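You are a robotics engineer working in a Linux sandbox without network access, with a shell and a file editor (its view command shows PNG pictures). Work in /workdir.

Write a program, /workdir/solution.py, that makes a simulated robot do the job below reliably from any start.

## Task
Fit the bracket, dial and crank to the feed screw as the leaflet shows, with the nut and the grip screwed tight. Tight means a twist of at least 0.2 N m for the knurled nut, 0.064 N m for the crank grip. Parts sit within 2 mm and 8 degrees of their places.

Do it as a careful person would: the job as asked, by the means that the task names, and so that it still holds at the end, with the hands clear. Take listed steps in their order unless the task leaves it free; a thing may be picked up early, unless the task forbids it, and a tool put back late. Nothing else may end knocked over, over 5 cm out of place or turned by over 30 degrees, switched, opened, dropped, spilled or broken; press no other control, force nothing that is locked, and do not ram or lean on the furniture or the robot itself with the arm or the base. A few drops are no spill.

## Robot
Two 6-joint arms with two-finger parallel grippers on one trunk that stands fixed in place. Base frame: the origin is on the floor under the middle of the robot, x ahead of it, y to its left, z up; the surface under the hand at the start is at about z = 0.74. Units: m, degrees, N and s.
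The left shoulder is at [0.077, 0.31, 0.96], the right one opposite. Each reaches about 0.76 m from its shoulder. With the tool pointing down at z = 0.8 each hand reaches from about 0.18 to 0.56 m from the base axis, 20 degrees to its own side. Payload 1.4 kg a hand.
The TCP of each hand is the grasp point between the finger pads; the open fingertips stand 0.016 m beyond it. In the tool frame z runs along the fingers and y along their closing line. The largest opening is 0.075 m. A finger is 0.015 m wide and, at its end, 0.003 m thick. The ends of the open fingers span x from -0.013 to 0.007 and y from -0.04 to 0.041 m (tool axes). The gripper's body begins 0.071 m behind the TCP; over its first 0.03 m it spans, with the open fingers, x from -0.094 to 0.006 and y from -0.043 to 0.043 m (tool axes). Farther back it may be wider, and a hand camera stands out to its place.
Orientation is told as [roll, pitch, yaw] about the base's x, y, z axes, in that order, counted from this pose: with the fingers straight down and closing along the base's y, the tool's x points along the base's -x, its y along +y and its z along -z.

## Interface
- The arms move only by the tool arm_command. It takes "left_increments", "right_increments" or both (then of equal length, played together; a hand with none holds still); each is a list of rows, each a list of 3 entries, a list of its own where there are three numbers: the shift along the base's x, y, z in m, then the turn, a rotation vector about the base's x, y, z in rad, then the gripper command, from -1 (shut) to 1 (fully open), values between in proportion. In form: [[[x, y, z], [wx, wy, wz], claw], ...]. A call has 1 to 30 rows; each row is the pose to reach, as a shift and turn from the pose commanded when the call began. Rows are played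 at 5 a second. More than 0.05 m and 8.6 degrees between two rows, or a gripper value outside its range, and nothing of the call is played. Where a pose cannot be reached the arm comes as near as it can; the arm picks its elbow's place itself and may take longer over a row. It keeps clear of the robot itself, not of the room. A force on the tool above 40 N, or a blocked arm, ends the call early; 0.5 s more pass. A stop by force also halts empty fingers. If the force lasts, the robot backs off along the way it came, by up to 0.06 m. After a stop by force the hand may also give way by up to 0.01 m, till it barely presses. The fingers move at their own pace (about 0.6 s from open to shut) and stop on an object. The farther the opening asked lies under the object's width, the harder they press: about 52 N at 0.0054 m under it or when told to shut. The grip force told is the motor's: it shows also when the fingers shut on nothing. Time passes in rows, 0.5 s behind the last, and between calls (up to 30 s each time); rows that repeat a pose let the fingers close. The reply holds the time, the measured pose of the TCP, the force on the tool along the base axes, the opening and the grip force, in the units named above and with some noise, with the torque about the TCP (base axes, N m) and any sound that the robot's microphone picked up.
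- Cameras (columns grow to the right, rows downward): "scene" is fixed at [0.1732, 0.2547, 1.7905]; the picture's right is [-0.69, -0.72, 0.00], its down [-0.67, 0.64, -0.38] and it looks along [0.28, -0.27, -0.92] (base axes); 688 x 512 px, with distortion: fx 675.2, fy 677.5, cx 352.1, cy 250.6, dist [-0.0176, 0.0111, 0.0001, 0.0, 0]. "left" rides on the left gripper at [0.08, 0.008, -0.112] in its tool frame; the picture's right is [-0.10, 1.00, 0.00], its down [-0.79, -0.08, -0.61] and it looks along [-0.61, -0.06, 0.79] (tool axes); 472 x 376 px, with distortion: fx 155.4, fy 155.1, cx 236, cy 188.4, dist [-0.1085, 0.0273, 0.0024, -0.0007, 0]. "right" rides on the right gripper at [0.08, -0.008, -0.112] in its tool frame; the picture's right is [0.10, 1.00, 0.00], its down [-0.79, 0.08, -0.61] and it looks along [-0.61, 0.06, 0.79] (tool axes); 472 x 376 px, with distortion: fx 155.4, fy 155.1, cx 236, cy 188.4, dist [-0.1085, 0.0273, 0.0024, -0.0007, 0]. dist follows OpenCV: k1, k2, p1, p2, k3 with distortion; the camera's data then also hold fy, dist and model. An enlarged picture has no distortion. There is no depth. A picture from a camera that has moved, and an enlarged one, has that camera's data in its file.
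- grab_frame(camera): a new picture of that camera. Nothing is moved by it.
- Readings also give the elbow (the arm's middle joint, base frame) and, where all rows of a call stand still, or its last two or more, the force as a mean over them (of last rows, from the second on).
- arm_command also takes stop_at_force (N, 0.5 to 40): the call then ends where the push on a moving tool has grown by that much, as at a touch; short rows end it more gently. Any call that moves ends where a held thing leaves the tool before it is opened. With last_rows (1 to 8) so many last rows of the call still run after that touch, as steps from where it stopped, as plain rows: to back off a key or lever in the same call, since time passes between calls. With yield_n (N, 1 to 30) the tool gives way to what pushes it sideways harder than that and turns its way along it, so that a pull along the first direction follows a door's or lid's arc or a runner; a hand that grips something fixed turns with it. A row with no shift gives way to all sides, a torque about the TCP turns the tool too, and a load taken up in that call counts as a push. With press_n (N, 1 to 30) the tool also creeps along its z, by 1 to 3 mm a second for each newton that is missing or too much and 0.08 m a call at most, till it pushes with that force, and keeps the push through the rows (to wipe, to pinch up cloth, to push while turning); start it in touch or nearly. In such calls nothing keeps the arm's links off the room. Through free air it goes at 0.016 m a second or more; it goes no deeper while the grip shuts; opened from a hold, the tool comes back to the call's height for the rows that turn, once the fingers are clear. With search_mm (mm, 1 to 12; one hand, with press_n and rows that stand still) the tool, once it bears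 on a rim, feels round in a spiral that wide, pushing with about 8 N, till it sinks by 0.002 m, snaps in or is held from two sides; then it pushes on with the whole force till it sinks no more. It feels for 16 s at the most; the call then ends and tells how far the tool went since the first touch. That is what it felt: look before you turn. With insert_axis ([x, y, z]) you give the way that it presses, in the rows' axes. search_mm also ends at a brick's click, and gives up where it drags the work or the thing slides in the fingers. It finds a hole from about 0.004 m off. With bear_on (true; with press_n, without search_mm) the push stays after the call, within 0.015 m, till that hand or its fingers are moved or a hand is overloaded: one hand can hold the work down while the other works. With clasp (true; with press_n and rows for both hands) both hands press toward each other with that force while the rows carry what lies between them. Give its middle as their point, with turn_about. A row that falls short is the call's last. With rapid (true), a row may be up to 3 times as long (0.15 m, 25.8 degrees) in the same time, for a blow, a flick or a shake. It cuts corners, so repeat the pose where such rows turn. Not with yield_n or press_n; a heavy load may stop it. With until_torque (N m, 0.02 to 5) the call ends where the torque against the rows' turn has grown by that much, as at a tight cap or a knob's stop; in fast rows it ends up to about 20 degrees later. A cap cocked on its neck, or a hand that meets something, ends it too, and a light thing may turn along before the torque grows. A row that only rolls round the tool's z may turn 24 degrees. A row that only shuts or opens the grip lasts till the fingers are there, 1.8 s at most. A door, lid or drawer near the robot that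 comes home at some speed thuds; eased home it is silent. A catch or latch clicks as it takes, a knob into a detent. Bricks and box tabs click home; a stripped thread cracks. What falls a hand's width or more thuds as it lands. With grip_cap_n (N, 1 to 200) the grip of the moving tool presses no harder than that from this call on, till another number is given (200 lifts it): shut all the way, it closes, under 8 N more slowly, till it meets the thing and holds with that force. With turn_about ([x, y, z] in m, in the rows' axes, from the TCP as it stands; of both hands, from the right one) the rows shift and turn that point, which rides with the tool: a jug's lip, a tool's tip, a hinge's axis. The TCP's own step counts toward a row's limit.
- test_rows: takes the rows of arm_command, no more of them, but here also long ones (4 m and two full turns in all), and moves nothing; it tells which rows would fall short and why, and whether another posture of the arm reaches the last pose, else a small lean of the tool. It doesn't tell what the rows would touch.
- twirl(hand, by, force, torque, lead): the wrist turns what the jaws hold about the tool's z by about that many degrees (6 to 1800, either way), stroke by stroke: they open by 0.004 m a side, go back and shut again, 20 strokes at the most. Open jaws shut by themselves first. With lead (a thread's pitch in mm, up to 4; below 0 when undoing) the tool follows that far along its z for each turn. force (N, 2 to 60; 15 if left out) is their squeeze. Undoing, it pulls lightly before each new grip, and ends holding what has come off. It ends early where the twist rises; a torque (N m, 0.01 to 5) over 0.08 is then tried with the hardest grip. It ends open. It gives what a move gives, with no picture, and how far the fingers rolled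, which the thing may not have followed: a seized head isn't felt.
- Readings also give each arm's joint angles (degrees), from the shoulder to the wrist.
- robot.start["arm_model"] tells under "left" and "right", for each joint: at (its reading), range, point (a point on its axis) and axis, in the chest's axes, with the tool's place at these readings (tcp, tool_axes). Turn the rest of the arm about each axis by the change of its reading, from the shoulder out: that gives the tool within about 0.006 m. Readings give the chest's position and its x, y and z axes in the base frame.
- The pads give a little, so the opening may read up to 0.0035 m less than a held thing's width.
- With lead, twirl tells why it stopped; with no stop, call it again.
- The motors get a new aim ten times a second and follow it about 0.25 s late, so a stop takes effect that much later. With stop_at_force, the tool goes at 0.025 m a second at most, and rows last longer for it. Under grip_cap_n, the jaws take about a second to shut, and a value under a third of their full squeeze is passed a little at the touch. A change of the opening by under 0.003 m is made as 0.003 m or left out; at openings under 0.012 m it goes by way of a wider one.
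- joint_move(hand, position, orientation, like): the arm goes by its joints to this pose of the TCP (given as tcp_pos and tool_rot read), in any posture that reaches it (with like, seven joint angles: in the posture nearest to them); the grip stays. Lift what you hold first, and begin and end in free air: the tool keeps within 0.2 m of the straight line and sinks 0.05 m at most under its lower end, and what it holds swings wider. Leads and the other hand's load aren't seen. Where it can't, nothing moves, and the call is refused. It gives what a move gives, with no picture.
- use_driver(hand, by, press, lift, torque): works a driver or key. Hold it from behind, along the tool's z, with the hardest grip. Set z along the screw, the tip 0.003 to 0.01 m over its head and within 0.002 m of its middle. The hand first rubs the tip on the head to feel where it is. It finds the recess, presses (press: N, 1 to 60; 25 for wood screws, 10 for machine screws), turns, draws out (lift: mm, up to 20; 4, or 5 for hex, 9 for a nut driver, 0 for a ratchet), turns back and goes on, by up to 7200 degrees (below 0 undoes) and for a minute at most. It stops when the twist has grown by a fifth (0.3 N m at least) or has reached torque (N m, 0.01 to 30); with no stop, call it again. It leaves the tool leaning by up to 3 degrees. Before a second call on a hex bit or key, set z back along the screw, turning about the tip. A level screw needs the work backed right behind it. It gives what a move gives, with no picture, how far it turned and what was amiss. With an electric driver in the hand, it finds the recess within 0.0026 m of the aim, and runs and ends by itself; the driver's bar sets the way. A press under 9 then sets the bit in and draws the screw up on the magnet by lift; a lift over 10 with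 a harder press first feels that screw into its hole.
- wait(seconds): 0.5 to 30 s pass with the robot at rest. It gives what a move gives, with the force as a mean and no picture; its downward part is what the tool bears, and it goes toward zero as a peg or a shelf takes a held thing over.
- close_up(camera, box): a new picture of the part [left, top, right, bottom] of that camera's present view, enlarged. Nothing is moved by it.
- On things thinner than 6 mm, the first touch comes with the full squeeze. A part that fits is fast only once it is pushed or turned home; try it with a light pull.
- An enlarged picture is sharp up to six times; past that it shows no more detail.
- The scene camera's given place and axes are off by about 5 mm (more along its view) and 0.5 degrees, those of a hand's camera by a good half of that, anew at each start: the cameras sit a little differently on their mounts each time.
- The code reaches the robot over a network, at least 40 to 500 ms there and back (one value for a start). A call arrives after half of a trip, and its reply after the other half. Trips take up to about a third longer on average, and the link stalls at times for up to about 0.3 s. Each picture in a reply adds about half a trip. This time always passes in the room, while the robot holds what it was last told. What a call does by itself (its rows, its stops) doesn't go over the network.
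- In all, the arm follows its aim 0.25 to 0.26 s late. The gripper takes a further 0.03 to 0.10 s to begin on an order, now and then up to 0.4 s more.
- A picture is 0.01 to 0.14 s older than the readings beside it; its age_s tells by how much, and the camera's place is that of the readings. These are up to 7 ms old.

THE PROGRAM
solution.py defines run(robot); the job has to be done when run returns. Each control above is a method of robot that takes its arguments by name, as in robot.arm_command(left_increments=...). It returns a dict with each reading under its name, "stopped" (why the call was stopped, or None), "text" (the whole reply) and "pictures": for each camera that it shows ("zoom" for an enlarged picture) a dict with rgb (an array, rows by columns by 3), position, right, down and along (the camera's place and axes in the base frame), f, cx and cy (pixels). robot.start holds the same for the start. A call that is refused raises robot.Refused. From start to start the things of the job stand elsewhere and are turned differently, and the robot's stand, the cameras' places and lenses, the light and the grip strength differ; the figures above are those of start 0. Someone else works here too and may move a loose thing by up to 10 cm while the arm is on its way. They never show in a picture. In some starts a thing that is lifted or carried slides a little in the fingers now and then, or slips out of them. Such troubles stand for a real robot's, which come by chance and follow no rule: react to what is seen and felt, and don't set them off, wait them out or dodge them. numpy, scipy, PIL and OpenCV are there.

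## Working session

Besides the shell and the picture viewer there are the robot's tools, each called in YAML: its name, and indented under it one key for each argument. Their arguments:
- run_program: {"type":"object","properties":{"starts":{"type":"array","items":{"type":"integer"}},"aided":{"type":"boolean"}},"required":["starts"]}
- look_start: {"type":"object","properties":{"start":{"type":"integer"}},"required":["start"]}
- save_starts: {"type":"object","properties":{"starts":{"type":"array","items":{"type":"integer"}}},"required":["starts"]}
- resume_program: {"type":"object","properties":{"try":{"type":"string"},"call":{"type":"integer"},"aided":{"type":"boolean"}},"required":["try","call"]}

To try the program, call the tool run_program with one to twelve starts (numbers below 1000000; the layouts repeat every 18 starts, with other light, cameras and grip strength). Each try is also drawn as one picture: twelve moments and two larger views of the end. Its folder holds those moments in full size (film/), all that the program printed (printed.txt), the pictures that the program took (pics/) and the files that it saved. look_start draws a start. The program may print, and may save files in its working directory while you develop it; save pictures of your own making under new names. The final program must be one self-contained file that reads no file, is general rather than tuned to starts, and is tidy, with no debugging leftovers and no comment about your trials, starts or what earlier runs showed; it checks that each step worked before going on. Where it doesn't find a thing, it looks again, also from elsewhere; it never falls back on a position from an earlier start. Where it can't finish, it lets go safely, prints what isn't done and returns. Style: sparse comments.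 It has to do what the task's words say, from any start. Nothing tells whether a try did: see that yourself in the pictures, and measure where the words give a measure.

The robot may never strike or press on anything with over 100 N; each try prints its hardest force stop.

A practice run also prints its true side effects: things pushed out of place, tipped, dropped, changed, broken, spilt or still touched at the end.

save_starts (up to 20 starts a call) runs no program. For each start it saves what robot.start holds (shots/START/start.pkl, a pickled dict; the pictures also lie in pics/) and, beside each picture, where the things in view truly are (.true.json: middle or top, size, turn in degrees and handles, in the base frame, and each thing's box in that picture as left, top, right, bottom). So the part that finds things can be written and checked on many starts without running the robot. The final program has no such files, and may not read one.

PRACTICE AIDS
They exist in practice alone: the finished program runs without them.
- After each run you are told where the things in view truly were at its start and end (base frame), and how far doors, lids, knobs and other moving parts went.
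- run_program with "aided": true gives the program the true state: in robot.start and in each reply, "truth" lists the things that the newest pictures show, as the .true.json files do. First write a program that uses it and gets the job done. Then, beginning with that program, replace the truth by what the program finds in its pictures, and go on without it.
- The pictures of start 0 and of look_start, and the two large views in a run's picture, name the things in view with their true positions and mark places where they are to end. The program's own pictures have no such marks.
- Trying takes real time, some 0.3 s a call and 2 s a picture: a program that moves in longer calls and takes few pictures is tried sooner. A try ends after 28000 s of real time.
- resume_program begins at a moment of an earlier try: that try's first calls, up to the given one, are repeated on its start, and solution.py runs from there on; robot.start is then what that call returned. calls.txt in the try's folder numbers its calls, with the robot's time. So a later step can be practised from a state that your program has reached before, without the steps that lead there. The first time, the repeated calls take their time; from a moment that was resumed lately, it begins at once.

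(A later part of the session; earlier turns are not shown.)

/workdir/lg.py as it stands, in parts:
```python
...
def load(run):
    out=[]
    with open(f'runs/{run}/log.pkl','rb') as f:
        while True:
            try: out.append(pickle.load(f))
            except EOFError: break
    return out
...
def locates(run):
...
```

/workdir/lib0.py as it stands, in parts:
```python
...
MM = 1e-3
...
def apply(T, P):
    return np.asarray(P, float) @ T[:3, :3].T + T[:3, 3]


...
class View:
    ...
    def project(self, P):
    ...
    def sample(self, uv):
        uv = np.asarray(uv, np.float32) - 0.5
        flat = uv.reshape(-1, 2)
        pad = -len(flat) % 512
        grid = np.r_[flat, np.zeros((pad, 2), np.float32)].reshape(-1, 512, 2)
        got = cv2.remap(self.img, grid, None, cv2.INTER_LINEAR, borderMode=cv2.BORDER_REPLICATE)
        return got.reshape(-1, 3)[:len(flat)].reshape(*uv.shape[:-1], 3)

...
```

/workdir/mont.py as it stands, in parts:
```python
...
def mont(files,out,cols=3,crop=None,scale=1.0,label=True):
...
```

```bash
cd /workdir && cat src/h_work.py
```

```text
class Handler(Planner):
    """Picks parts up, measures them in the hand and sets them down."""

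    def glide(self, arm, goal, step=0.005, within=1.2 * MM, clear=False):
        """Goes to a pose nearly above or below, trimming the lag on the way. False if it is held up.

        clear: the way is known to be free."""
        level = raised(goal, max(0, arm.pose[2, 3] - goal[2, 3]))
        off = gap(level, arm.pose)
        if norm(off[:2]) > 0.008 or norm(off[3:]) > 0.07:
            arm.follow([level], 0.01, 0.05)
        aim = arm.readings([goal])[0]
        drop = aim[2, 3] - arm.read[2, 3]
        count = int(abs(drop) / step) + 1
        for k in range(1, count + (7 if clear else 4)):
            want = raised(aim, -drop * max(1 - k / count, 0))
            move = gap(want, arm.read)
            if k > count and norm(move[:3] * [1, 1, 0.4 if clear else 0.8]) < within:
                break
            if norm(move[:3]) > 0.03 or norm(move[3:]) > 0.12:
                return False
            for again in (False, True):
                if arm.steer(want, 0 if again or k > count else drop / count):
                    return False
                note("  glide", arm.pose[2, 3] - BOARD_TOP, gap(want, arm.read), gap(arm.command, arm.read)[:3], arm.force / 1e3, round(np.degrees(arm.q[2])))
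                off = gap(arm.read, want)
                if clear or (drop > 0 or off[2] < 0.003) and (again or not arm.load or norm(off[:2]) < 1.3 * MM):
                    break
            else:
                return False
        return arm.read[2, 3] - aim[2, 3] < 0.0025

    def in_sight(self, arm, tool, part, pose):
        """The share of a part at that pose that no other thing hides from a hand's camera."""
        arm.lens.T = tool @ arm.mount
        return arm.lens.clear(apply(pose, part.kind.shape.edges[::3, 0]), self.landmarks() + self.bodies(part)).mean()

    def find_held(self, arm, part, views, loose, pivots, others):
        """Updates how a part sits between the fingers; it may have slid or pivoted there."""
        pose, (across, axis, along) = arm.pose @ arm.held, arm.pose[:3, :3].T

        def attempt(turns, slides):
            guesses = [nudge(pose, np.r_[across * a + along * b, axis * turn], apply(arm.pose, PAD))
                       for turn in turns for a in slides for b in slides]
            return locate(views, part.kind.shape, guesses, 0.006, spread(loose, loose, 0.2, 0.2), others, axis * pivots)

        T, support = attempt([0], [0])
        for enough, turns, slides in [(0.68, np.arange(-4, 5) * 0.035, [0]), (0.58, np.arange(-4, 5) * 0.15, np.arange(-2, 3) * 0.009)]:
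            if support < enough and pivots > 0.03:
                wider = attempt(turns, slides)
                if wider[1] > support + 0.05:
                    T, support = wider
        note("held", support, gap(T, pose), "at", apply(inv(self.base), T[:3, 3]), tilt_of(T), views=views, bodies=[(part.kind.shape, T), *others])
        if support > 0.48:
            part.pose, arm.held = T, inv(arm.pose) @ T
        return support > 0.48

    def in_hand(self, arm, part, pivots=0.05):
        part.pose = arm.pose @ arm.held
        view = self.dress(arm.zoom(part.corners(0.008)), arm)
        return self.find_held(arm, part, [view], 2, pivots, self.landmarks() + self.bodies(part))

    def overlook(self, arm, tool, part, carried=False):
        """The lowest pose above a grasp from which the hand's camera has the part in sight."""
        poses = [arm.above(tool, rise) for rise in (0.035, 0.06, 0.08)]
        shown = [self.in_sight(arm, T, part, T @ arm.held if carried else part.pose) for T in poses]
        return poses[np.argmax(np.minimum(shown, 0.85))]

    def approach(self, arm, part, G):
        """Brings the open fingers round a part."""
        kind, threaded = part.kind, self.threaded(part)
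        arm.jaws(gape(kind) * MM)
        self.travel(arm, arm.above(part.pose @ G, 0.035) if threaded else self.overlook(arm, part.pose @ G, part))
        self.look(arm)
        if not threaded:
            tilt = min((0, *RESTS.get(kind, ())), key=lambda t: abs(t - tilt_of(part.pose)))
            pose, support = self.measure(self.dress(arm.zoom(part.corners(0.015)), arm), part, 0.012, tilt=tilt)
            if support < 0.55:
                raise Lost(f"the {kind.name} isn't where it was")
            if not kind.period:
                pose = pose @ frame(R=rot_z(yaw_of(inv(pose) @ part.pose)))
            moved, part.pose = gap(pose, part.pose), pose
            note("moved", moved)
            if norm(moved[:3]) > 0.015 or norm(moved[3:]) > 0.25:
                raise Trouble(f"the {kind.name} lies otherwise than it seemed")
        if gap(arm.pose, part.pose @ G)[2] > 0.045:
            arm.follow([raised(part.pose @ G, 0.025)], 0.01, 0.05)
        for _ in range(2):
            free = self.glide(arm, part.pose @ G, 0.008)
            arm.held = inv(arm.pose) @ part.pose
            hidden = not threaded and self.in_sight(arm, arm.pose, part, part.pose) < 0.5
            if not (hidden or self.in_hand(arm, part, 0.02) or threaded) or not free and gap(arm.pose, part.pose @ G)[2] > 0.004:
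                raise Lost(f"the fingers didn't get round the {kind.name}")
            if norm(gap(part.pose @ G, arm.pose)[:3] * [1, 1, 2]) < 2.5 * MM:
                break

    def take(self, arm, part, G):
        self.approach(arm, part, G)
        threaded = self.threaded(part)
        arm.jaws(0, grip_cap_n=25)
        note("width", arm.width * 1e3, self.robot.last[arm.side + "_grasp_force"])
        if not -4 < arm.width / MM - part.kind.width < 3:
            raise Lost(f"the fingers didn't close on the {part.kind.name}")
        arm.load, arm.held, arm.taken = part, inv(arm.pose) @ part.pose, arm.pose
        if not threaded:
            arm.follow([raised(arm.pose, 0.02), self.overlook(arm, arm.pose, part, True)], 0.01)
            if not self.in_hand(arm, part):
                raise Trouble(f"the {part.kind.name} sits oddly in the fingers")
        note("grasp miss", gap(arm.held, inv(G)))

    def let_go(self, arm):
        kind, arm.load = arm.load.kind if arm.load else None, None
        arm.jaws(max(gape(kind) * MM if kind else 0, min(arm.width + 0.014 * (arm.claw < -0.9), 0.075)))

    def release(self, arm, rise):
        self.let_go(arm)
        arm.follow([arm.above(arm.pose, rise)], 0.02)

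    def set_down(self, arm, target):
        part = arm.load
        for _ in range(3):
            self.travel(arm, raised(target, 0.02) @ inv(arm.held))
            self.look(arm)
            self.in_hand(arm, part)
            self.glide(arm, raised(target, 0.5 * MM) @ inv(arm.held), within=1.5 * MM)
            if gap(part.pose, target)[2] < 0.005:
                break
        self.let_go(arm)
        arm.follow([raised(arm.pose, 0.02), self.overlook(arm, arm.pose, part)], 0.02)
        tilt = min((0, *RESTS.get(part.kind, ())), key=lambda t: abs(t - tilt_of(target)))
        part.pose, support = self.measure(self.dress(arm.zoom(part.corners(0.02)), arm), part, 0.012, tilt=tilt)
        truth(self, TRUE[part.kind])
        if support < 0.55:
            raise Lost(f"the {part.kind.name} didn't stay where it was set down")

    def put_aside(self, arm):
        """Frees a hand that holds a part, on the screw or on the board."""
        part, G = arm.load, inv(arm.held)
        if self.threaded(part, 0.004 if part.kind in THREADS else 0.008):
            return self.release(arm, 0.2 - part.seat)
        if norm(gap(part.pose, self.seat(part))[:2]) < 0.02:
            arm.follow([arm.above(arm.pose, max(0.005, BOARD_TOP + entry(part) + 0.02 - part.pose[2, 3]))], 0.01)
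        if part.kind is GRIP and tilt_of(part.home) < 10:
            targets = [frame(part.home[:3, 3], rot_z(yaw)) for yaw in range(0, 360, 15)]
            ease = self.pick_ease(arm, part, [T @ G for T in targets])
            if ease.max() > 0:
                return self.set_down(arm, targets[ease.argmax()])
        for spot in self.free_spots(part)[:40]:
            for _, target in self.puts(arm, part, G, spot):
                return self.set_down(arm, target)
        back = arm.taken @ arm.held
        self.set_down(arm, raised(back, max(0, lowest(part.kind, part.home) - lowest(part.kind, back))))


class Arc:
    """The way of a hand round a part on its thread, with the turns at which a stroke pauses."""

    def __init__(self, arm, grasp, base, yaws, door, foot):
        self.arm, self.grasp, self.axes = arm, grasp, base[:3, :3]
        self.yaw = self.door = door     # the turn at which the hand can come and go
        self.stops = np.linspace(yaws[0], yaws[-1], int((yaws[0] - yaws[-1]) / 40) + 2)
        self.feet = np.tile(foot, (len(self.stops), 1))     # where the hand finds the part from each
        self.idle = np.zeros(len(self.stops))               # the twist that the joints' friction shows there

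    def foot(self, yaw):
        return np.array([np.interp(-yaw, -self.stops, c) for c in self.feet.T])

    def tool(self, yaw):
        return frame(self.foot(yaw), self.axes @ rot_z(yaw)) @ self.grasp

    def turn(self, yaw, lift=0.0, sink=0.0):
        shares = np.linspace(0, 1, int(abs(yaw - self.yaw) / 6) + 2)
        poses = [raised(self.tool(self.yaw + s * (yaw - self.yaw)), lift - s * sink) for s in shares]
        self.yaw, self.feet = yaw, self.feet - UP * sink
        return self.arm.swing(poses, hold=1)

    def twist(self):
        """The torque on the hand about the part's axis."""
        return self.arm.moment[2] + np.cross(self.arm.pose[:3, 3] - self.foot(self.yaw), self.arm.force)[2]


class Fitter(Handler):
    """Sets parts on the screw, with the free hand's camera watching from the side."""

    def watch(self, arm, tools, point):
        """Brings the free hand's camera to where it sees the point across the working hand's line of sight."""
        helper, ahead = self.other(arm), heading_of(tools[0])
        poses = [helper.pose]
        for heading, far, high, pitch, squint in product(range(-110, 111, 20), (0.22, 0.27, 0.33), (0.03, 0.09),
                                                         (30, 50), (-35, 0, 35)):
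            if heading * helper.sign < 35 and abs(wrap(heading - ahead, 180)) > 35:
                R = hand_axes(heading + squint, pitch)
                poses.append(frame(point + rot_z(heading) @ [-far, 0, high] - R @ helper.mount[:3, 3], R))
        rays = point - (poses @ helper.mount)[:, :3, 3]
        across = np.abs(np.cross(unit(rays), rot_z(ahead)[:, 0])[:, 2])
        merit = (across - 1.5 * np.linalg.norm(rays, axis=1) + 0.1 * np.minimum(helper.room(poses) - 5, 0)
                 + 20 * np.minimum(self.clearance(poses, hand_balls(75), np.r_[self.obstacles(), self.SPINDLE]) - 0.04, 0)
                 + 20 * np.minimum(self.apart(helper.balls(poses), arm.balls(tools)) - 0.065, 0))
        merit[0] += 0.15
        points = point + np.array(list(product((-1, 0, 1), (-1, 0, 1), (-2, -1, 0, 1)))) * 0.022
        best = -np.inf, None
        for i in np.argsort(-merit)[:40]:
            helper.lens.T = poses[i] @ helper.mount
            best = max(best, (merit[i] + helper.lens.clear(points, [(hand(75), poses[i])]).mean(), i))
        note("watch", best[1], best[0], across[best[1]], norm(rays[best[1]]))
        if helper.opening < 70:
            helper.jaws(0.075)
        if best[1]:
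            self.travel(helper, poses[best[1]], polite=True)
            self.look(helper)

    def register(self, view, shape, pose, others, reach, loose):
        """Sets a camera's place right by a thing whose place is known."""
        T, support = locate([view], shape, [pose], reach, loose, others, least=0.02)
        note("  sight", support, gap(T, pose)[:3])
        if support > 0.35:
            view.T = pose @ inv(T) @ view.T

    def sights(self, arms, part, points):
        """Enlarged pictures, each with its camera's place set right by the stack and then by what the part goes on."""
        stack = [p for p in self.parts if p.fitted and p is not part and p.kind not in (CRANK, WASHER)]
        whole = Group([(SCREW, np.eye(4)), *((p.kind.shape, inv(self.base) @ p.pose) for p in stack)])
        rest = [(BOARD, self.base), *(p.body for p in self.parts if p.pose is not None and p not in stack)]
        if part.kind in THREADS:
            points = np.r_[points, apply(self.base, [(x, y, 0.138) for x in (-0.02, 0.02) for y in (-0.02, 0.02)])]
        for a in arms:
            if np.abs(a.q - a.fixes[-1][0]).max() > 0.35:
                self.look(a)
        views = [self.dress(a.zoom(points), a) for a in arms]
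        for v in views:
            self.register(v, whole, self.base, rest, 0.004, spread(1.5, 1.5, 0.01, 0.01))
        shape, pose = SCREW, self.base
        if part.kind is GRIP:
            self.find_standing(self.crank, views)
            shape, pose = self.crank.body
        for v in views:
            others = [b for b in self.landmarks() + self.bodies() if b[0] is not shape]
            self.register(v, shape, pose, others, 0.001, spread(0.5, 0.2, 0.01, 0.01))
        return views

    def gauge(self, arm, pivots):
        """Measures the held part against what it goes on, from both hands. Returns by how much it was off."""
        part = arm.load
        part.pose = arm.pose @ arm.held
        before, mouth = gap(part.pose, self.seat(part)), np.r_[self.seat(part)[:2, 3], BOARD_TOP + entry(part)]
        points = np.r_[part.corners(0.006), [mouth, np.r_[mouth[:2], min(mouth[2], part.pose[2, 3]) - 0.025]]]
        views = self.sights([arm, self.other(arm)], part, points)
        stack = [(SCREW, self.base), *(p.body for p in self.parts if p.fitted)]
        seen = self.find_held(arm, part, views, 3, pivots, stack)
        truth(self, TRUE[part.kind])
        if not seen and not self.threaded(part):
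            raise Trouble(f"the {part.kind.name} can't be made out over its place")
        return norm((gap(part.pose, self.seat(part)) - before)[:3])

    def find_standing(self, part, views, fall=0.0):
        """Measures a part that stands on the screw and may have fallen by up to `fall`. False if it isn't seen."""
        kind, others = part.kind, self.landmarks() + self.bodies(part)

        def attempt(guesses, reach, shift, z, tilt):
            return locate(views, kind.shape, guesses, reach, spread(shift, z, tilt, 4 if kind.period else 0), others)

        pose, support = attempt([raised(part.pose, -d) @ frame(R=rot_z(turn)) for d in np.linspace(0, fall, int(fall / 0.004) + 1)
                                 for turn in (range(-9, 10, 2) if kind.period else [0])], 0.004, 0.7, 3, 2)
        if support < 0.75:
            seated = attempt([self.seat(part, yaw_of(inv(self.base) @ pose))], 0, 0.7, 0.7, 2)
            cocked = attempt([nudge(pose, np.r_[0, 0, 0, rot_z(way)[:, 0] * lean])
                              for way in range(0, 360, 45) for lean in (0.07, 0.14)], 0.004, 2, 3, 3)
            note("  first, seated, cocked", support, seated[1], cocked[1])
            pose, support = max((pose, support), seated, (cocked[0], cocked[1] - 0.08), key=lambda f: f[1])
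        note("inspect", kind.name, support, gap(pose, self.seat(part)), views=views, bodies=[(kind.shape, pose)])
        truth(self, TRUE[kind])
        if support > 0.52:
            part.pose = pose
        return support > 0.52

    def inspect(self, part, arms, fall=0.0):
        views = self.sights(arms, part, np.r_[part.corners(0.008), part.corners(0.008) - UP * fall])
        return self.find_standing(part, views, fall)

    def release_height(self, arm, yaw):
        """How low the held part's foot can go before it or the fingertips meet something."""
        part = arm.load
        if part.kind in THREADS:
            return entry(part) - 5.5 * MM
        if part.kind is CRANK and abs(wrap(yaw + 90)) > 10:
            return 0.1645
        x, y, z = apply(inv(arm.held), FINGER_CORNER)
        aside = np.hypot(np.hypot(x, y) / MM, part.kind.width / 2)
        under = [p.seat + top * MM for p in self.parts if p.fitted for _, r, top in p.kind.bulk if r > aside - 3]
        return max(part.seat, max(under, default=0) + MM - z) + 0.5 * MM

    def check_hold(self, arm, yaw):
        part = arm.load
        if self.place_ease(arm, part, [self.seat(part, yaw) @ inv(arm.held)])[0] < -3:
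            raise Trouble(f"the {part.kind.name} has shifted too far in the fingers")

    def lower(self, arm, yaw):
        """Takes the held part down to where it can be let go, backing off and measuring anew where it catches."""
        part, top = arm.load, entry(arm.load) + 0.006
        narrows = 0.158 if part.kind in (DIAL, FIBRE) else 0.171    # just over where the bore becomes a close fit

        def go(height, shift=(0, 0), **options):
            pose = nudge(self.seat(part, yaw), np.r_[shift, height - part.seat, 0, 0, 0])
            return self.glide(arm, pose @ inv(arm.held), **options)

        # A touch from above drives the soft hand forward, so the aim is a little short.
        shifts = np.array([(-0.6, 0), (-0.6, 0), (-1.4, 0), (0.3, 0), (-0.6, 0.8), (-0.6, -0.8)]) * MM
        for tries, shift in enumerate(shifts @ rot_z(heading_of(arm.pose))[:2, :2].T):
            start = min(top, part.pose[2, 3] - BOARD_TOP + 0.011 * (tries > 0))
            for _ in range(3):
                self.check_hold(arm, yaw)
                go(start, shift, within=MM, clear=start > entry(part) + 0.004)
                if self.gauge(arm, 0.05 if start > entry(part) else 0.02) < 1.5 * MM:
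                    break
            low = self.release_height(arm, yaw)
            for height in [narrows, low] if low + 0.004 < narrows < start - 0.004 else [low]:
                free = go(height, shift, within=1.5 * MM)
                self.gauge(arm, 0)
                aside = norm(gap(part.pose, self.seat(part))[:2])
                if part.pose[2, 3] - BOARD_TOP > height + 0.003 or height == low and aside > 0.002:
                    note("BLOCKED", free, height, aside * 1e3)
                    break
                if height > low and aside > 0.0013:
                    go(height, shift)
            else:
                return
        raise Trouble(f"the {part.kind.name} won't go down")

    def slide_on(self, arm, target):
        part, yaw = arm.load, yaw_of(inv(self.base) @ target)
        threaded = self.threaded(part)
        height = part.pose[2, 3] - BOARD_TOP + MM if threaded else entry(part) + 0.02

        def tool(z, turn=yaw):
            return raised(self.seat(part, turn), z - part.seat) @ inv(arm.held)

        self.check_hold(arm, yaw)
        if threaded:
            now = yaw_of(inv(self.base) @ part.pose)
            yaw = now + wrap(yaw - now) if part.kind.period else now
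            path = [tool(height, turn) for turn in np.linspace(now, yaw, 8)]
        else:
            self.travel(arm, tool(height))
            self.look(arm)
            path = [tool(height)]
        self.watch(arm, [*path[::-1], tool((height + part.seat) / 2, yaw), tool(part.seat, yaw)],
                   raised(self.seat(part), entry(part) - part.seat)[:3, 3])
        if threaded:
            arm.follow(path, 0.01, 0.06)
        self.gauge(arm, 0.05)
        self.lower(arm, yaw)
        if part.kind in THREADS:
            self.start_thread(arm, yaw)
        self.release(arm, 0.2 - (part.pose[2, 3] - BOARD_TOP) if part.kind is not GRIP else 0.035)
        self.check_seat(part, [arm] if part.kind in THREADS else self.arms)

    def check_seat(self, part, arms):
        seat = self.seat(part, yaw_of(inv(self.base) @ part.pose))
        part.pose = raised(seat, part.pose[2, 3] - seat[2, 3])
        if not self.inspect(part, arms, 0 if part.kind in THREADS else max(0, part.pose[2, 3] - seat[2, 3])):
            raise Lost(f"the {part.kind.name} isn't seen on the screw")
        yaw, off = yaw_of(inv(self.base) @ part.pose), gap(part.pose, seat)
        askew = part.kind.period and abs(wrap(yaw + 90, part.kind.period)) > 8
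        cocked = tilt_of(part.pose) > (7 if part.kind in (CRANK, WASHER) else 4)
        if part.kind not in THREADS and max(norm(off[:2]), abs(off[2])) < 0.002 and not askew and not cocked:
            part.pose, part.fitted = self.seat(part, yaw), True

    def start_thread(self, arm, yaw):
        """Gives the held part a first bit of a turn, so that it stands when let go."""
        part, G = arm.load, inv(arm.held)
        self.park(self.other(arm))
        yaws = self.sweep(arm, part, G)
        turn = float(np.clip(wrap(yaw - yaws[-1] - 90) + 90, 5, 70)) if len(yaws) else 5
        height = self.release_height(arm, yaw) - part.seat
        poses = [raised(self.seat(part, yaw - t), height - THREADS[part.kind].lead * t / 180) @ G for t in np.linspace(0, turn, 12)]
        arm.swing(poses, hold=1)
        note("start thread", turn, "M", arm.moment, arm.force / 1e3)
        self.let_go(arm)
        arm.swing([raised(T, 0.002) for T in poses[::-1]], hold=1)
        truth(self, TRUE[part.kind])

    def sight_foot(self, arc, part, yaw):
        """By how much the part stands off where the arc has it."""
        arm, foot = arc.arm, arc.foot(yaw)
        arm.held = inv(arm.pose) @ frame(foot, self.base[:3, :3])
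        return part.pose[:3, 3] - foot if self.in_hand(arm, part, 0) else np.zeros(3)

    def feel_out(self, part):
        """Takes the open fingers round a part once, noting where it shows and what the bare turn takes."""
        arm, G, yaws = self.plan_strokes(part)
        note("strokes", arm.side, tilt_of(G @ frame(R=TOOL_DOWN)), yaws[0], yaws[-1])
        self.park(self.other(arm))
        height = part.pose[2, 3] - BOARD_TOP - part.seat
        room = arm.room([raised(self.seat(part, yaw) @ G, height + 0.035) for yaw in yaws])
        door = yaws[np.argmax(np.minimum(room, 6) - 0.01 * np.arange(len(yaws)))]
        part.pose = raised(self.seat(part, door), height)
        self.approach(arm, part, G)
        arc = Arc(arm, G, self.base, yaws, door, part.pose[:3, 3])
        arm.jaws((gape(part.kind) + 6) * MM)
        for i, yaw in enumerate(arc.stops):
            arc.turn(yaw)
            arc.idle[i] = arc.twist()
            arc.feet[i:] += self.sight_foot(arc, part, yaw)
            note(" dry", yaw, arc.idle[i], apply(inv(self.base), arc.feet[i]))
        return arc

    def stroke(self, arc, part):
        """Grips the part and turns it till the arc ends or it resists. Returns the last twist, and the stops passed."""
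        arm, kind, thread = arc.arm, part.kind, THREADS[part.kind]
        arc.turn(arc.stops[0], lift=0.003)
        arc.feet += 0.6 * np.clip(self.sight_foot(arc, part, arc.yaw), -0.003, 0.003)
        arm.steer(arm.readings([arc.tool(arc.yaw)])[0], -0.003)
        arm.jaws(0, grip_cap_n=thread.squeeze)
        if abs(arm.width / MM - kind.width) > 4:
            raise Trouble(f"the fingers missed the {kind.name}")
        for i, yaw in enumerate(arc.stops[1:], 1):
            sink = thread.lead * (arc.yaw - yaw) / 360
            stopped = arc.turn(yaw, sink=sink)
            twist = arc.twist() - arc.idle[i]
            note("  piece", i, "twist", twist, "w", arm.width * 1e3, gap(arc.tool(yaw), arm.pose), arm.force / 1e3, stopped)
            if stopped or twist > 0.05 + 0.4 * thread.tight:
                arc.feet += UP * sink
                break
        arm.jaws((gape(kind) + 6) * MM)
        return twist, i

    def screw_down(self, part):
        """Turns a part home stroke by stroke, till it resists again and again with the twist asked."""
        kind, thread = part.kind, THREADS[part.kind]
        arc = self.feel_out(part)
        twists = []
        for _ in range(int(0.014 / thread.lead * 360 / np.ptp(arc.stops))):
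            twist, passed = self.stroke(arc, part)
            truth(self, TRUE[kind])
            twists = [*twists, twist] if passed == 1 else []
            if len(twists) >= 4:
                break
        arc.turn(arc.door, lift=0.003)
        part.pose = raised(self.seat(part), arc.feet[:, 2].mean() - BOARD_TOP - part.seat)
        seen = self.inspect(part, [arc.arm])
        self.release(arc.arm, 0.035)
        note("twists", twists)
        if not seen or part.pose[2, 3] - BOARD_TOP - part.seat > 0.0018 or max(twists, default=0) < thread.tight:
            raise Trouble(f"the {kind.name} isn't tight yet")
        part.pose, part.fitted = self.seat(part), True

    def centre_crank(self):
        """Tightening drags the crank through its play on the square; this pushes it back by its grip."""
        crank, grip = self.crank, self.parts[-1]

        def miss():
            return (apply(self.seat(crank, -90), [THROW, 0, 0]) - apply(crank.pose, [THROW, 0, 0])) * [1, 1, 0]

        if norm(miss()) < 1.2 * MM:
            return
        arm, G, yaws = self.plan_strokes(grip)
        room = np.minimum(*(arm.room([nudge(self.seat(grip, yaw) @ G, np.r_[shift, 0, 0, 0]) for yaw in yaws])
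                            for shift in (UP * 0.035, unit(miss()) * 0.035)))
        yaw = yaws[np.argmax(np.minimum(room, 5) + 3 * np.abs(np.sin(np.radians(yaws))))]
        grip.pose = self.seat(grip, yaw)
        self.approach(arm, grip, G)
        for excess in np.minimum(np.arange(0.016, 0.056, 0.004), 0.032):
            arm.jaws(0, grip_cap_n=THREADS[GRIP].squeeze)
            start, way = arm.command, miss()
            shifts = np.r_[np.linspace(0, way + unit(way) * excess, 10), np.linspace(way + unit(way) * excess, way, 4)]
            arm.play([nudge(start, np.r_[shift, 0, 0, 0]) for shift in shifts], hold=1)
            arm.jaws((gape(GRIP) + 6) * MM)
            seen = self.inspect(crank, [arm])
            grip.pose = self.seat(grip, yaw)
            note("centre", excess, miss())
            truth(self, "grip")
            if not seen or miss() @ unit(way) < 0.7 * MM:
                break
            arm.steer(arm.readings([grip.pose @ G])[0])
        self.release(arm, 0.035)
```

```bash
cd /workdir && cat nf.sh; grep -n -E "#(17[5-9]|18[0-9]|19[0-9])\b" runs/044_start109/notes.txt | cut -c1-190; cat mont.py
```

```text
grep "PLAN\|TROUBLE\|BLOCKED\|STOPPED\|SHORT\|TEXT\|strokes\|twists\|GAVE" runs/$1/notes.txt | cut -c1-${2:-150}
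690:34s look right 0.693 [-0.2 0.2 0.1 0.0 0.0 -0.0] #175
691:36s measure crank 0 (0.876) [-3.5 -150.9 7.0] 0.005 -97.0 #176
695:36s look right 0.597 [-1.1 0.7 -1.4 -0.2 0.3 0.3] #177
696:36s measure crank 0 (0.307 0.811) [-3.9 -154.0 7.0] 0.009 -96.6 #178
703:36s held 0.838 [-0.5 0.3 -0.8 -0.3 0.0 -0.0] at [-4.3 -153.5 6.3] 0.236 #179
705:36s held 0.901 [0.8 1.3 -0.0 -0.1 0.0 -0.0] at [-7.4 -153.0 35.7] 1.037 #180
714:36s look right 0.705 [0.3 -0.3 0.0 0.1 0.0 -0.0] #181
715:38s measure crank 0 (0.714) [-71.3 -162.1 -0.0] 0.003 -97.1 #182
720:38s look left 0.750 [1.9 2.5 -1.9 0.4 -0.1 0.2] #183
721:38s measure crank 0 (0.874) [-71.3 -161.1 -0.1] 0.014 -96.2 #184
728:38s held 0.974 [0.7 -0.1 -0.2 0.0 -0.0 0.0] at [-70.4 -161.3 -0.2] 0.126 #185
730:38s held 0.853 [-0.0 -0.4 0.3 -0.0 -0.0 0.0] at [-68.2 -160.3 30.4] 0.429 #186
733:38s look left 0.713 [0.7 -0.1 -0.7 0.2 -0.0 0.1] #187
736:38s look right 0.681 [0.7 -0.4 1.6 0.4 -0.3 0.4] #188
741:39s held 0.817 [-0.3 0.2 -0.4 0.1 0.0 -0.0] at [2.8 3.8 198.6] 0.352 #189 #190
751:39s held 0.883 [0.5 0.1 -0.3 -0.0 0.0 -0.0] at [-0.0 0.7 187.7] 0.861 #191 #192
763:39s held 0.866 [-0.6 -0.7 0.6 0.0 0.0 -0.0] at [-0.6 -0.0 172.7] 0.691 #193 #194
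775:40s held 0.779 [0.4 -1.3 0.8 -0.0 -0.0 -0.0] at [0.4 -1.1 153.6] 0.513 #195 #196
781:40s inspect crank 0.863 [-0.1 0.4 0.5 1.1 1.7 -88.8] #197 #198
787:40s look left 0.883 [-1.0 -0.0 -0.3 0.1 -0.2 -0.1] #199
import sys,glob
from PIL import Image, ImageDraw
def mont(files,out,cols=3,crop=None,scale=1.0,label=True):
    ims=[]
    for f in files:
        im=Image.open(f).convert('RGB') if isinstance(f,str) else Image.fromarray(f)
        if crop: im=im.crop(crop)
        if scale!=1: im=im.resize((int(im.width*scale),int(im.height*scale)),Image.LANCZOS)
        if label and isinstance(f,str): ImageDraw.Draw(im).text((3,3),f.split('/')[-1],fill=(0,255,255))
        ims.append(im)
    w=max(i.width for i in ims);h=max(i.height for i in ims)
    W=Image.new('RGB',(w*cols,h*((len(ims)+cols-1)//cols)))
    for i,im in enumerate(ims): W.paste(im,(w*(i%cols),h*(i//cols)))
    W.save(out)
if __name__=='__main__':
    mont(sys.argv[4:],sys.argv[1],int(sys.argv[2]),scale=float(sys.argv[3]))
```

```bash
cd /workdir && python mont.py /tmp/m.png 3 0.8 runs/044_start109/dbg/{176,178,179,180,182,184,185,186,189}.jpg
```

```text
(no output)
```

View /tmp/m.png

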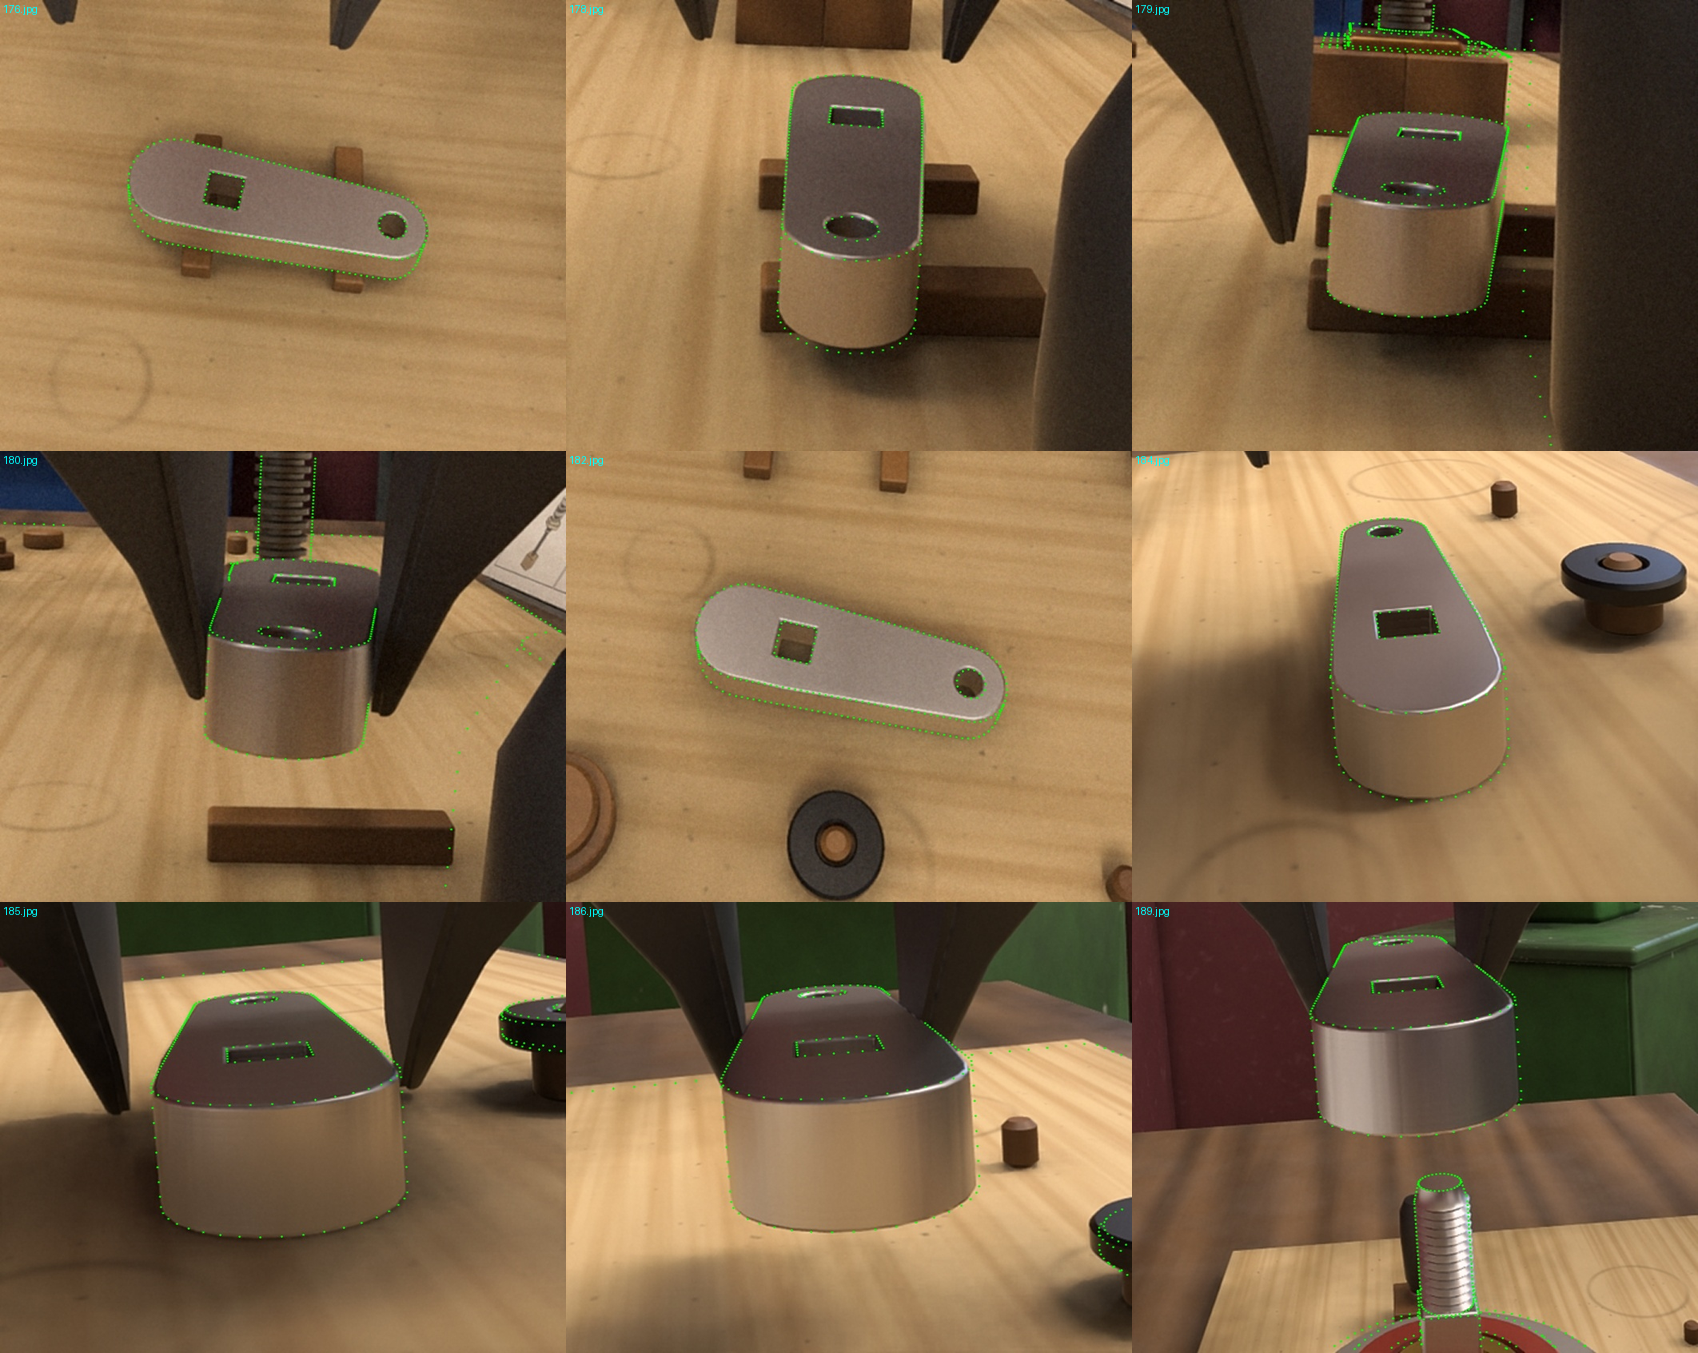

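```bash
cd /workdir && cat lg.py && cat > t40.py <<'E'
exec(open('lg.py').read())
L = load('044_start109')
views = {r[1]: r for r in L if r[0]=='view'}
out=[]
for r in L:
    if r[0]=='locate' and r[4]=='crank' or r[0]=='locate' and 174<=r[1]<=186:
        if 174<=r[1]<=186:
            out.append((r[1], r[3][0][0], r[2], r[4]))
print(out)
E
python t40.py; sed -n 700,716p runs/044_start109/notes.txt | cut -c1-200
```

```text
import pickle, numpy as np, cv2
exec(open('lib0.py').read(), globals())
def load(run):
    out=[]
    with open(f'runs/{run}/log.pkl','rb') as f:
        while True:
            try: out.append(pickle.load(f))
            except EOFError: break
    return out
SH={k.name:k.shape for k in KINDS}|{"BOARD":BOARD,"SCREW":SCREW}
def shp(n): return hand(n) if isinstance(n,(int,np.integer)) else SH.get(n)
def locates(run):
    L=load(run); raw={r[1]:r for r in L if r[0]=='view'}
    for r in L:
        if r[0]!='locate': continue
        _,cnt,fn,vs,name,guesses,reach,spr,others,hinge,least,out=r
        def mk(vs=vs):
            res=[]
            for uid,T,cov in vs:
                _,_,jpg,f,c,dist,read=raw[uid]
                v=View(dict(rgb=cv2.imdecode(jpg,1),position=read[:3,3],right=read[:3,0],down=read[:3,1],along=read[:3,2],f=f[0],fy=f[1],cx=c[0],cy=c[1],dist=dist))
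                v.T=T; v.covers=[(shp(n),P) for n,P in cov if shp(n) is not None]; res.append(v)
            return res
        yield dict(cnt=cnt,fn=fn,views=mk,name=name,guesses=guesses,reach=reach,spread=spr,others=[(shp(n),P) for n,P in others if shp(n) is not None],othern=others,hinge=hinge,least=least,T=out[0],support=out[1],uids=[v[0] for v in vs])
def side_view(v,T,zs,rs):
    """picture laid on the plane through the axis facing the eye"""
    eye=apply(inv(T),v.eye); d=unit(eye*[1,1,0]); s=np.cross(UP,d)
    P=apply(T,(rs[None,:,None]*s+zs[:,None,None]*UP)*MM)
    v.img=v.rgb.astype(np.float32)
    return v.sample(v.project(P)).clip(0,255).astype(np.uint8), np.degrees(np.arctan2(eye[2]-zs.mean()*MM,norm(eye[:2])))
[(175, 140, ['measure', 'identify', 'spot'], 'crank'), (175, 140, ['measure', 'identify', 'spot'], 'crank'), (177, 141, ['measure', 'approach', 'take'], 'crank'), (177, 141, ['measure', 'approach', 'take'], 'crank'), (177, 141, ['measure', 'approach', 'take'], 'crank'), (178, 142, ['attempt', 'find_held', 'in_hand'], 'crank'), (179, 143, ['attempt', 'find_held', 'in_hand'], 'crank'), (181, 144, ['measure', 'identify', 'spot'], 'crank'), (181, 144, ['measure', 'identify', 'spot'], 'crank'), (183, 145, ['measure', 'approach', 'take'], 'crank'), (183, 145, ['measure', 'approach', 'take'], 'crank'), (184, 146, ['attempt', 'find_held', 'in_hand'], 'crank'), (185, 147, ['attempt', 'find_held', 'in_hand'], 'crank')]
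36s   glide 0.037 [-1.2 0.0 -1.7 0.6 -0.9 0.1] [2.6 0.3 -1.4] [-0.9 0.2 2.3]
36s   glide 0.028 [-0.4 0.1 -0.1 0.5 -0.9 0.0] [2.6 0.4 -1.0] [-0.4 0.7 1.5]
36s   glide 0.020 [-0.8 -0.2 -0.2 0.5 -0.8 0.1] [2.0 0.2 -0.8] [0.2 0.7 2.5]
36s held 0.838 [-0.5 0.3 -0.8 -0.3 0.0 -0.0] at [-4.3 -153.5 6.3] 0.236 #179
36s width 21.7 22.3
36s held 0.901 [0.8 1.3 -0.0 -0.1 0.0 -0.0] at [-7.4 -153.0 35.7] 1.037 #180
36s grasp miss [-0.8 -0.3 0.8 0.8 -0.3 -0.5]
36s travel right [480.2 87.9 969.0] [38.2 17.5 17.5]
36s STOPPED 483 stopped in row 9 (right hand): the held thing left the tool; the commanded pose is now the measured one
36s TEXT 483 heard: thud
36s TROUBLE Lost the crank has left the fingers
36s    TRUE crank arm [-73.0 -175.0 6.0] foot/top [0.0 12.0] tilt 180 yaw -97.0
36s CHECKPOINT p6_3 call 483 t 701.9
36s travel right [394.3 -47.6 925.0] [152.9 110.8 110.8]
36s look right 0.705 [0.3 -0.3 0.0 0.1 0.0 -0.0] #181
38s measure crank 0 (0.714) [-71.3 -162.1 -0.0] 0.003 -97.1 #182
38s spot crank 0.444 0.714 0.887 0.003
```

```bash
cd /workdir && cat > t40.py <<'E'
exec(open('lg.py').read())
from mont import mont
ims=[]; seen=set()
for d in locates('044_start109'):
    if d['name']=='crank' and 174<=d['cnt']<=186 and d['support']>0.65 and d['uids'][0] not in seen:
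        seen.add(d['uids'][0])
        v=d['views']()[0]; v.img=v.rgb.astype(np.float32)
        row=[]
        for x0 in (44.3,0):
            xs=np.arange(-9,9,0.06)
            P=apply(d['T'],np.stack(np.broadcast_arrays(xs[None]+x0,xs[:,None],12),-1)*MM)
            row.append(v.sample(v.project(P)).clip(0,255).astype(np.uint8))
        ims.append(np.concatenate(row,0)); print(d['cnt'],d['uids'])
mont(ims,'/tmp/m.png',4)
E
python t40.py
```

```text
175 [140]
177 [141]
178 [142]
179 [143]
181 [144]
183 [145]
184 [146]
185 [147]
```

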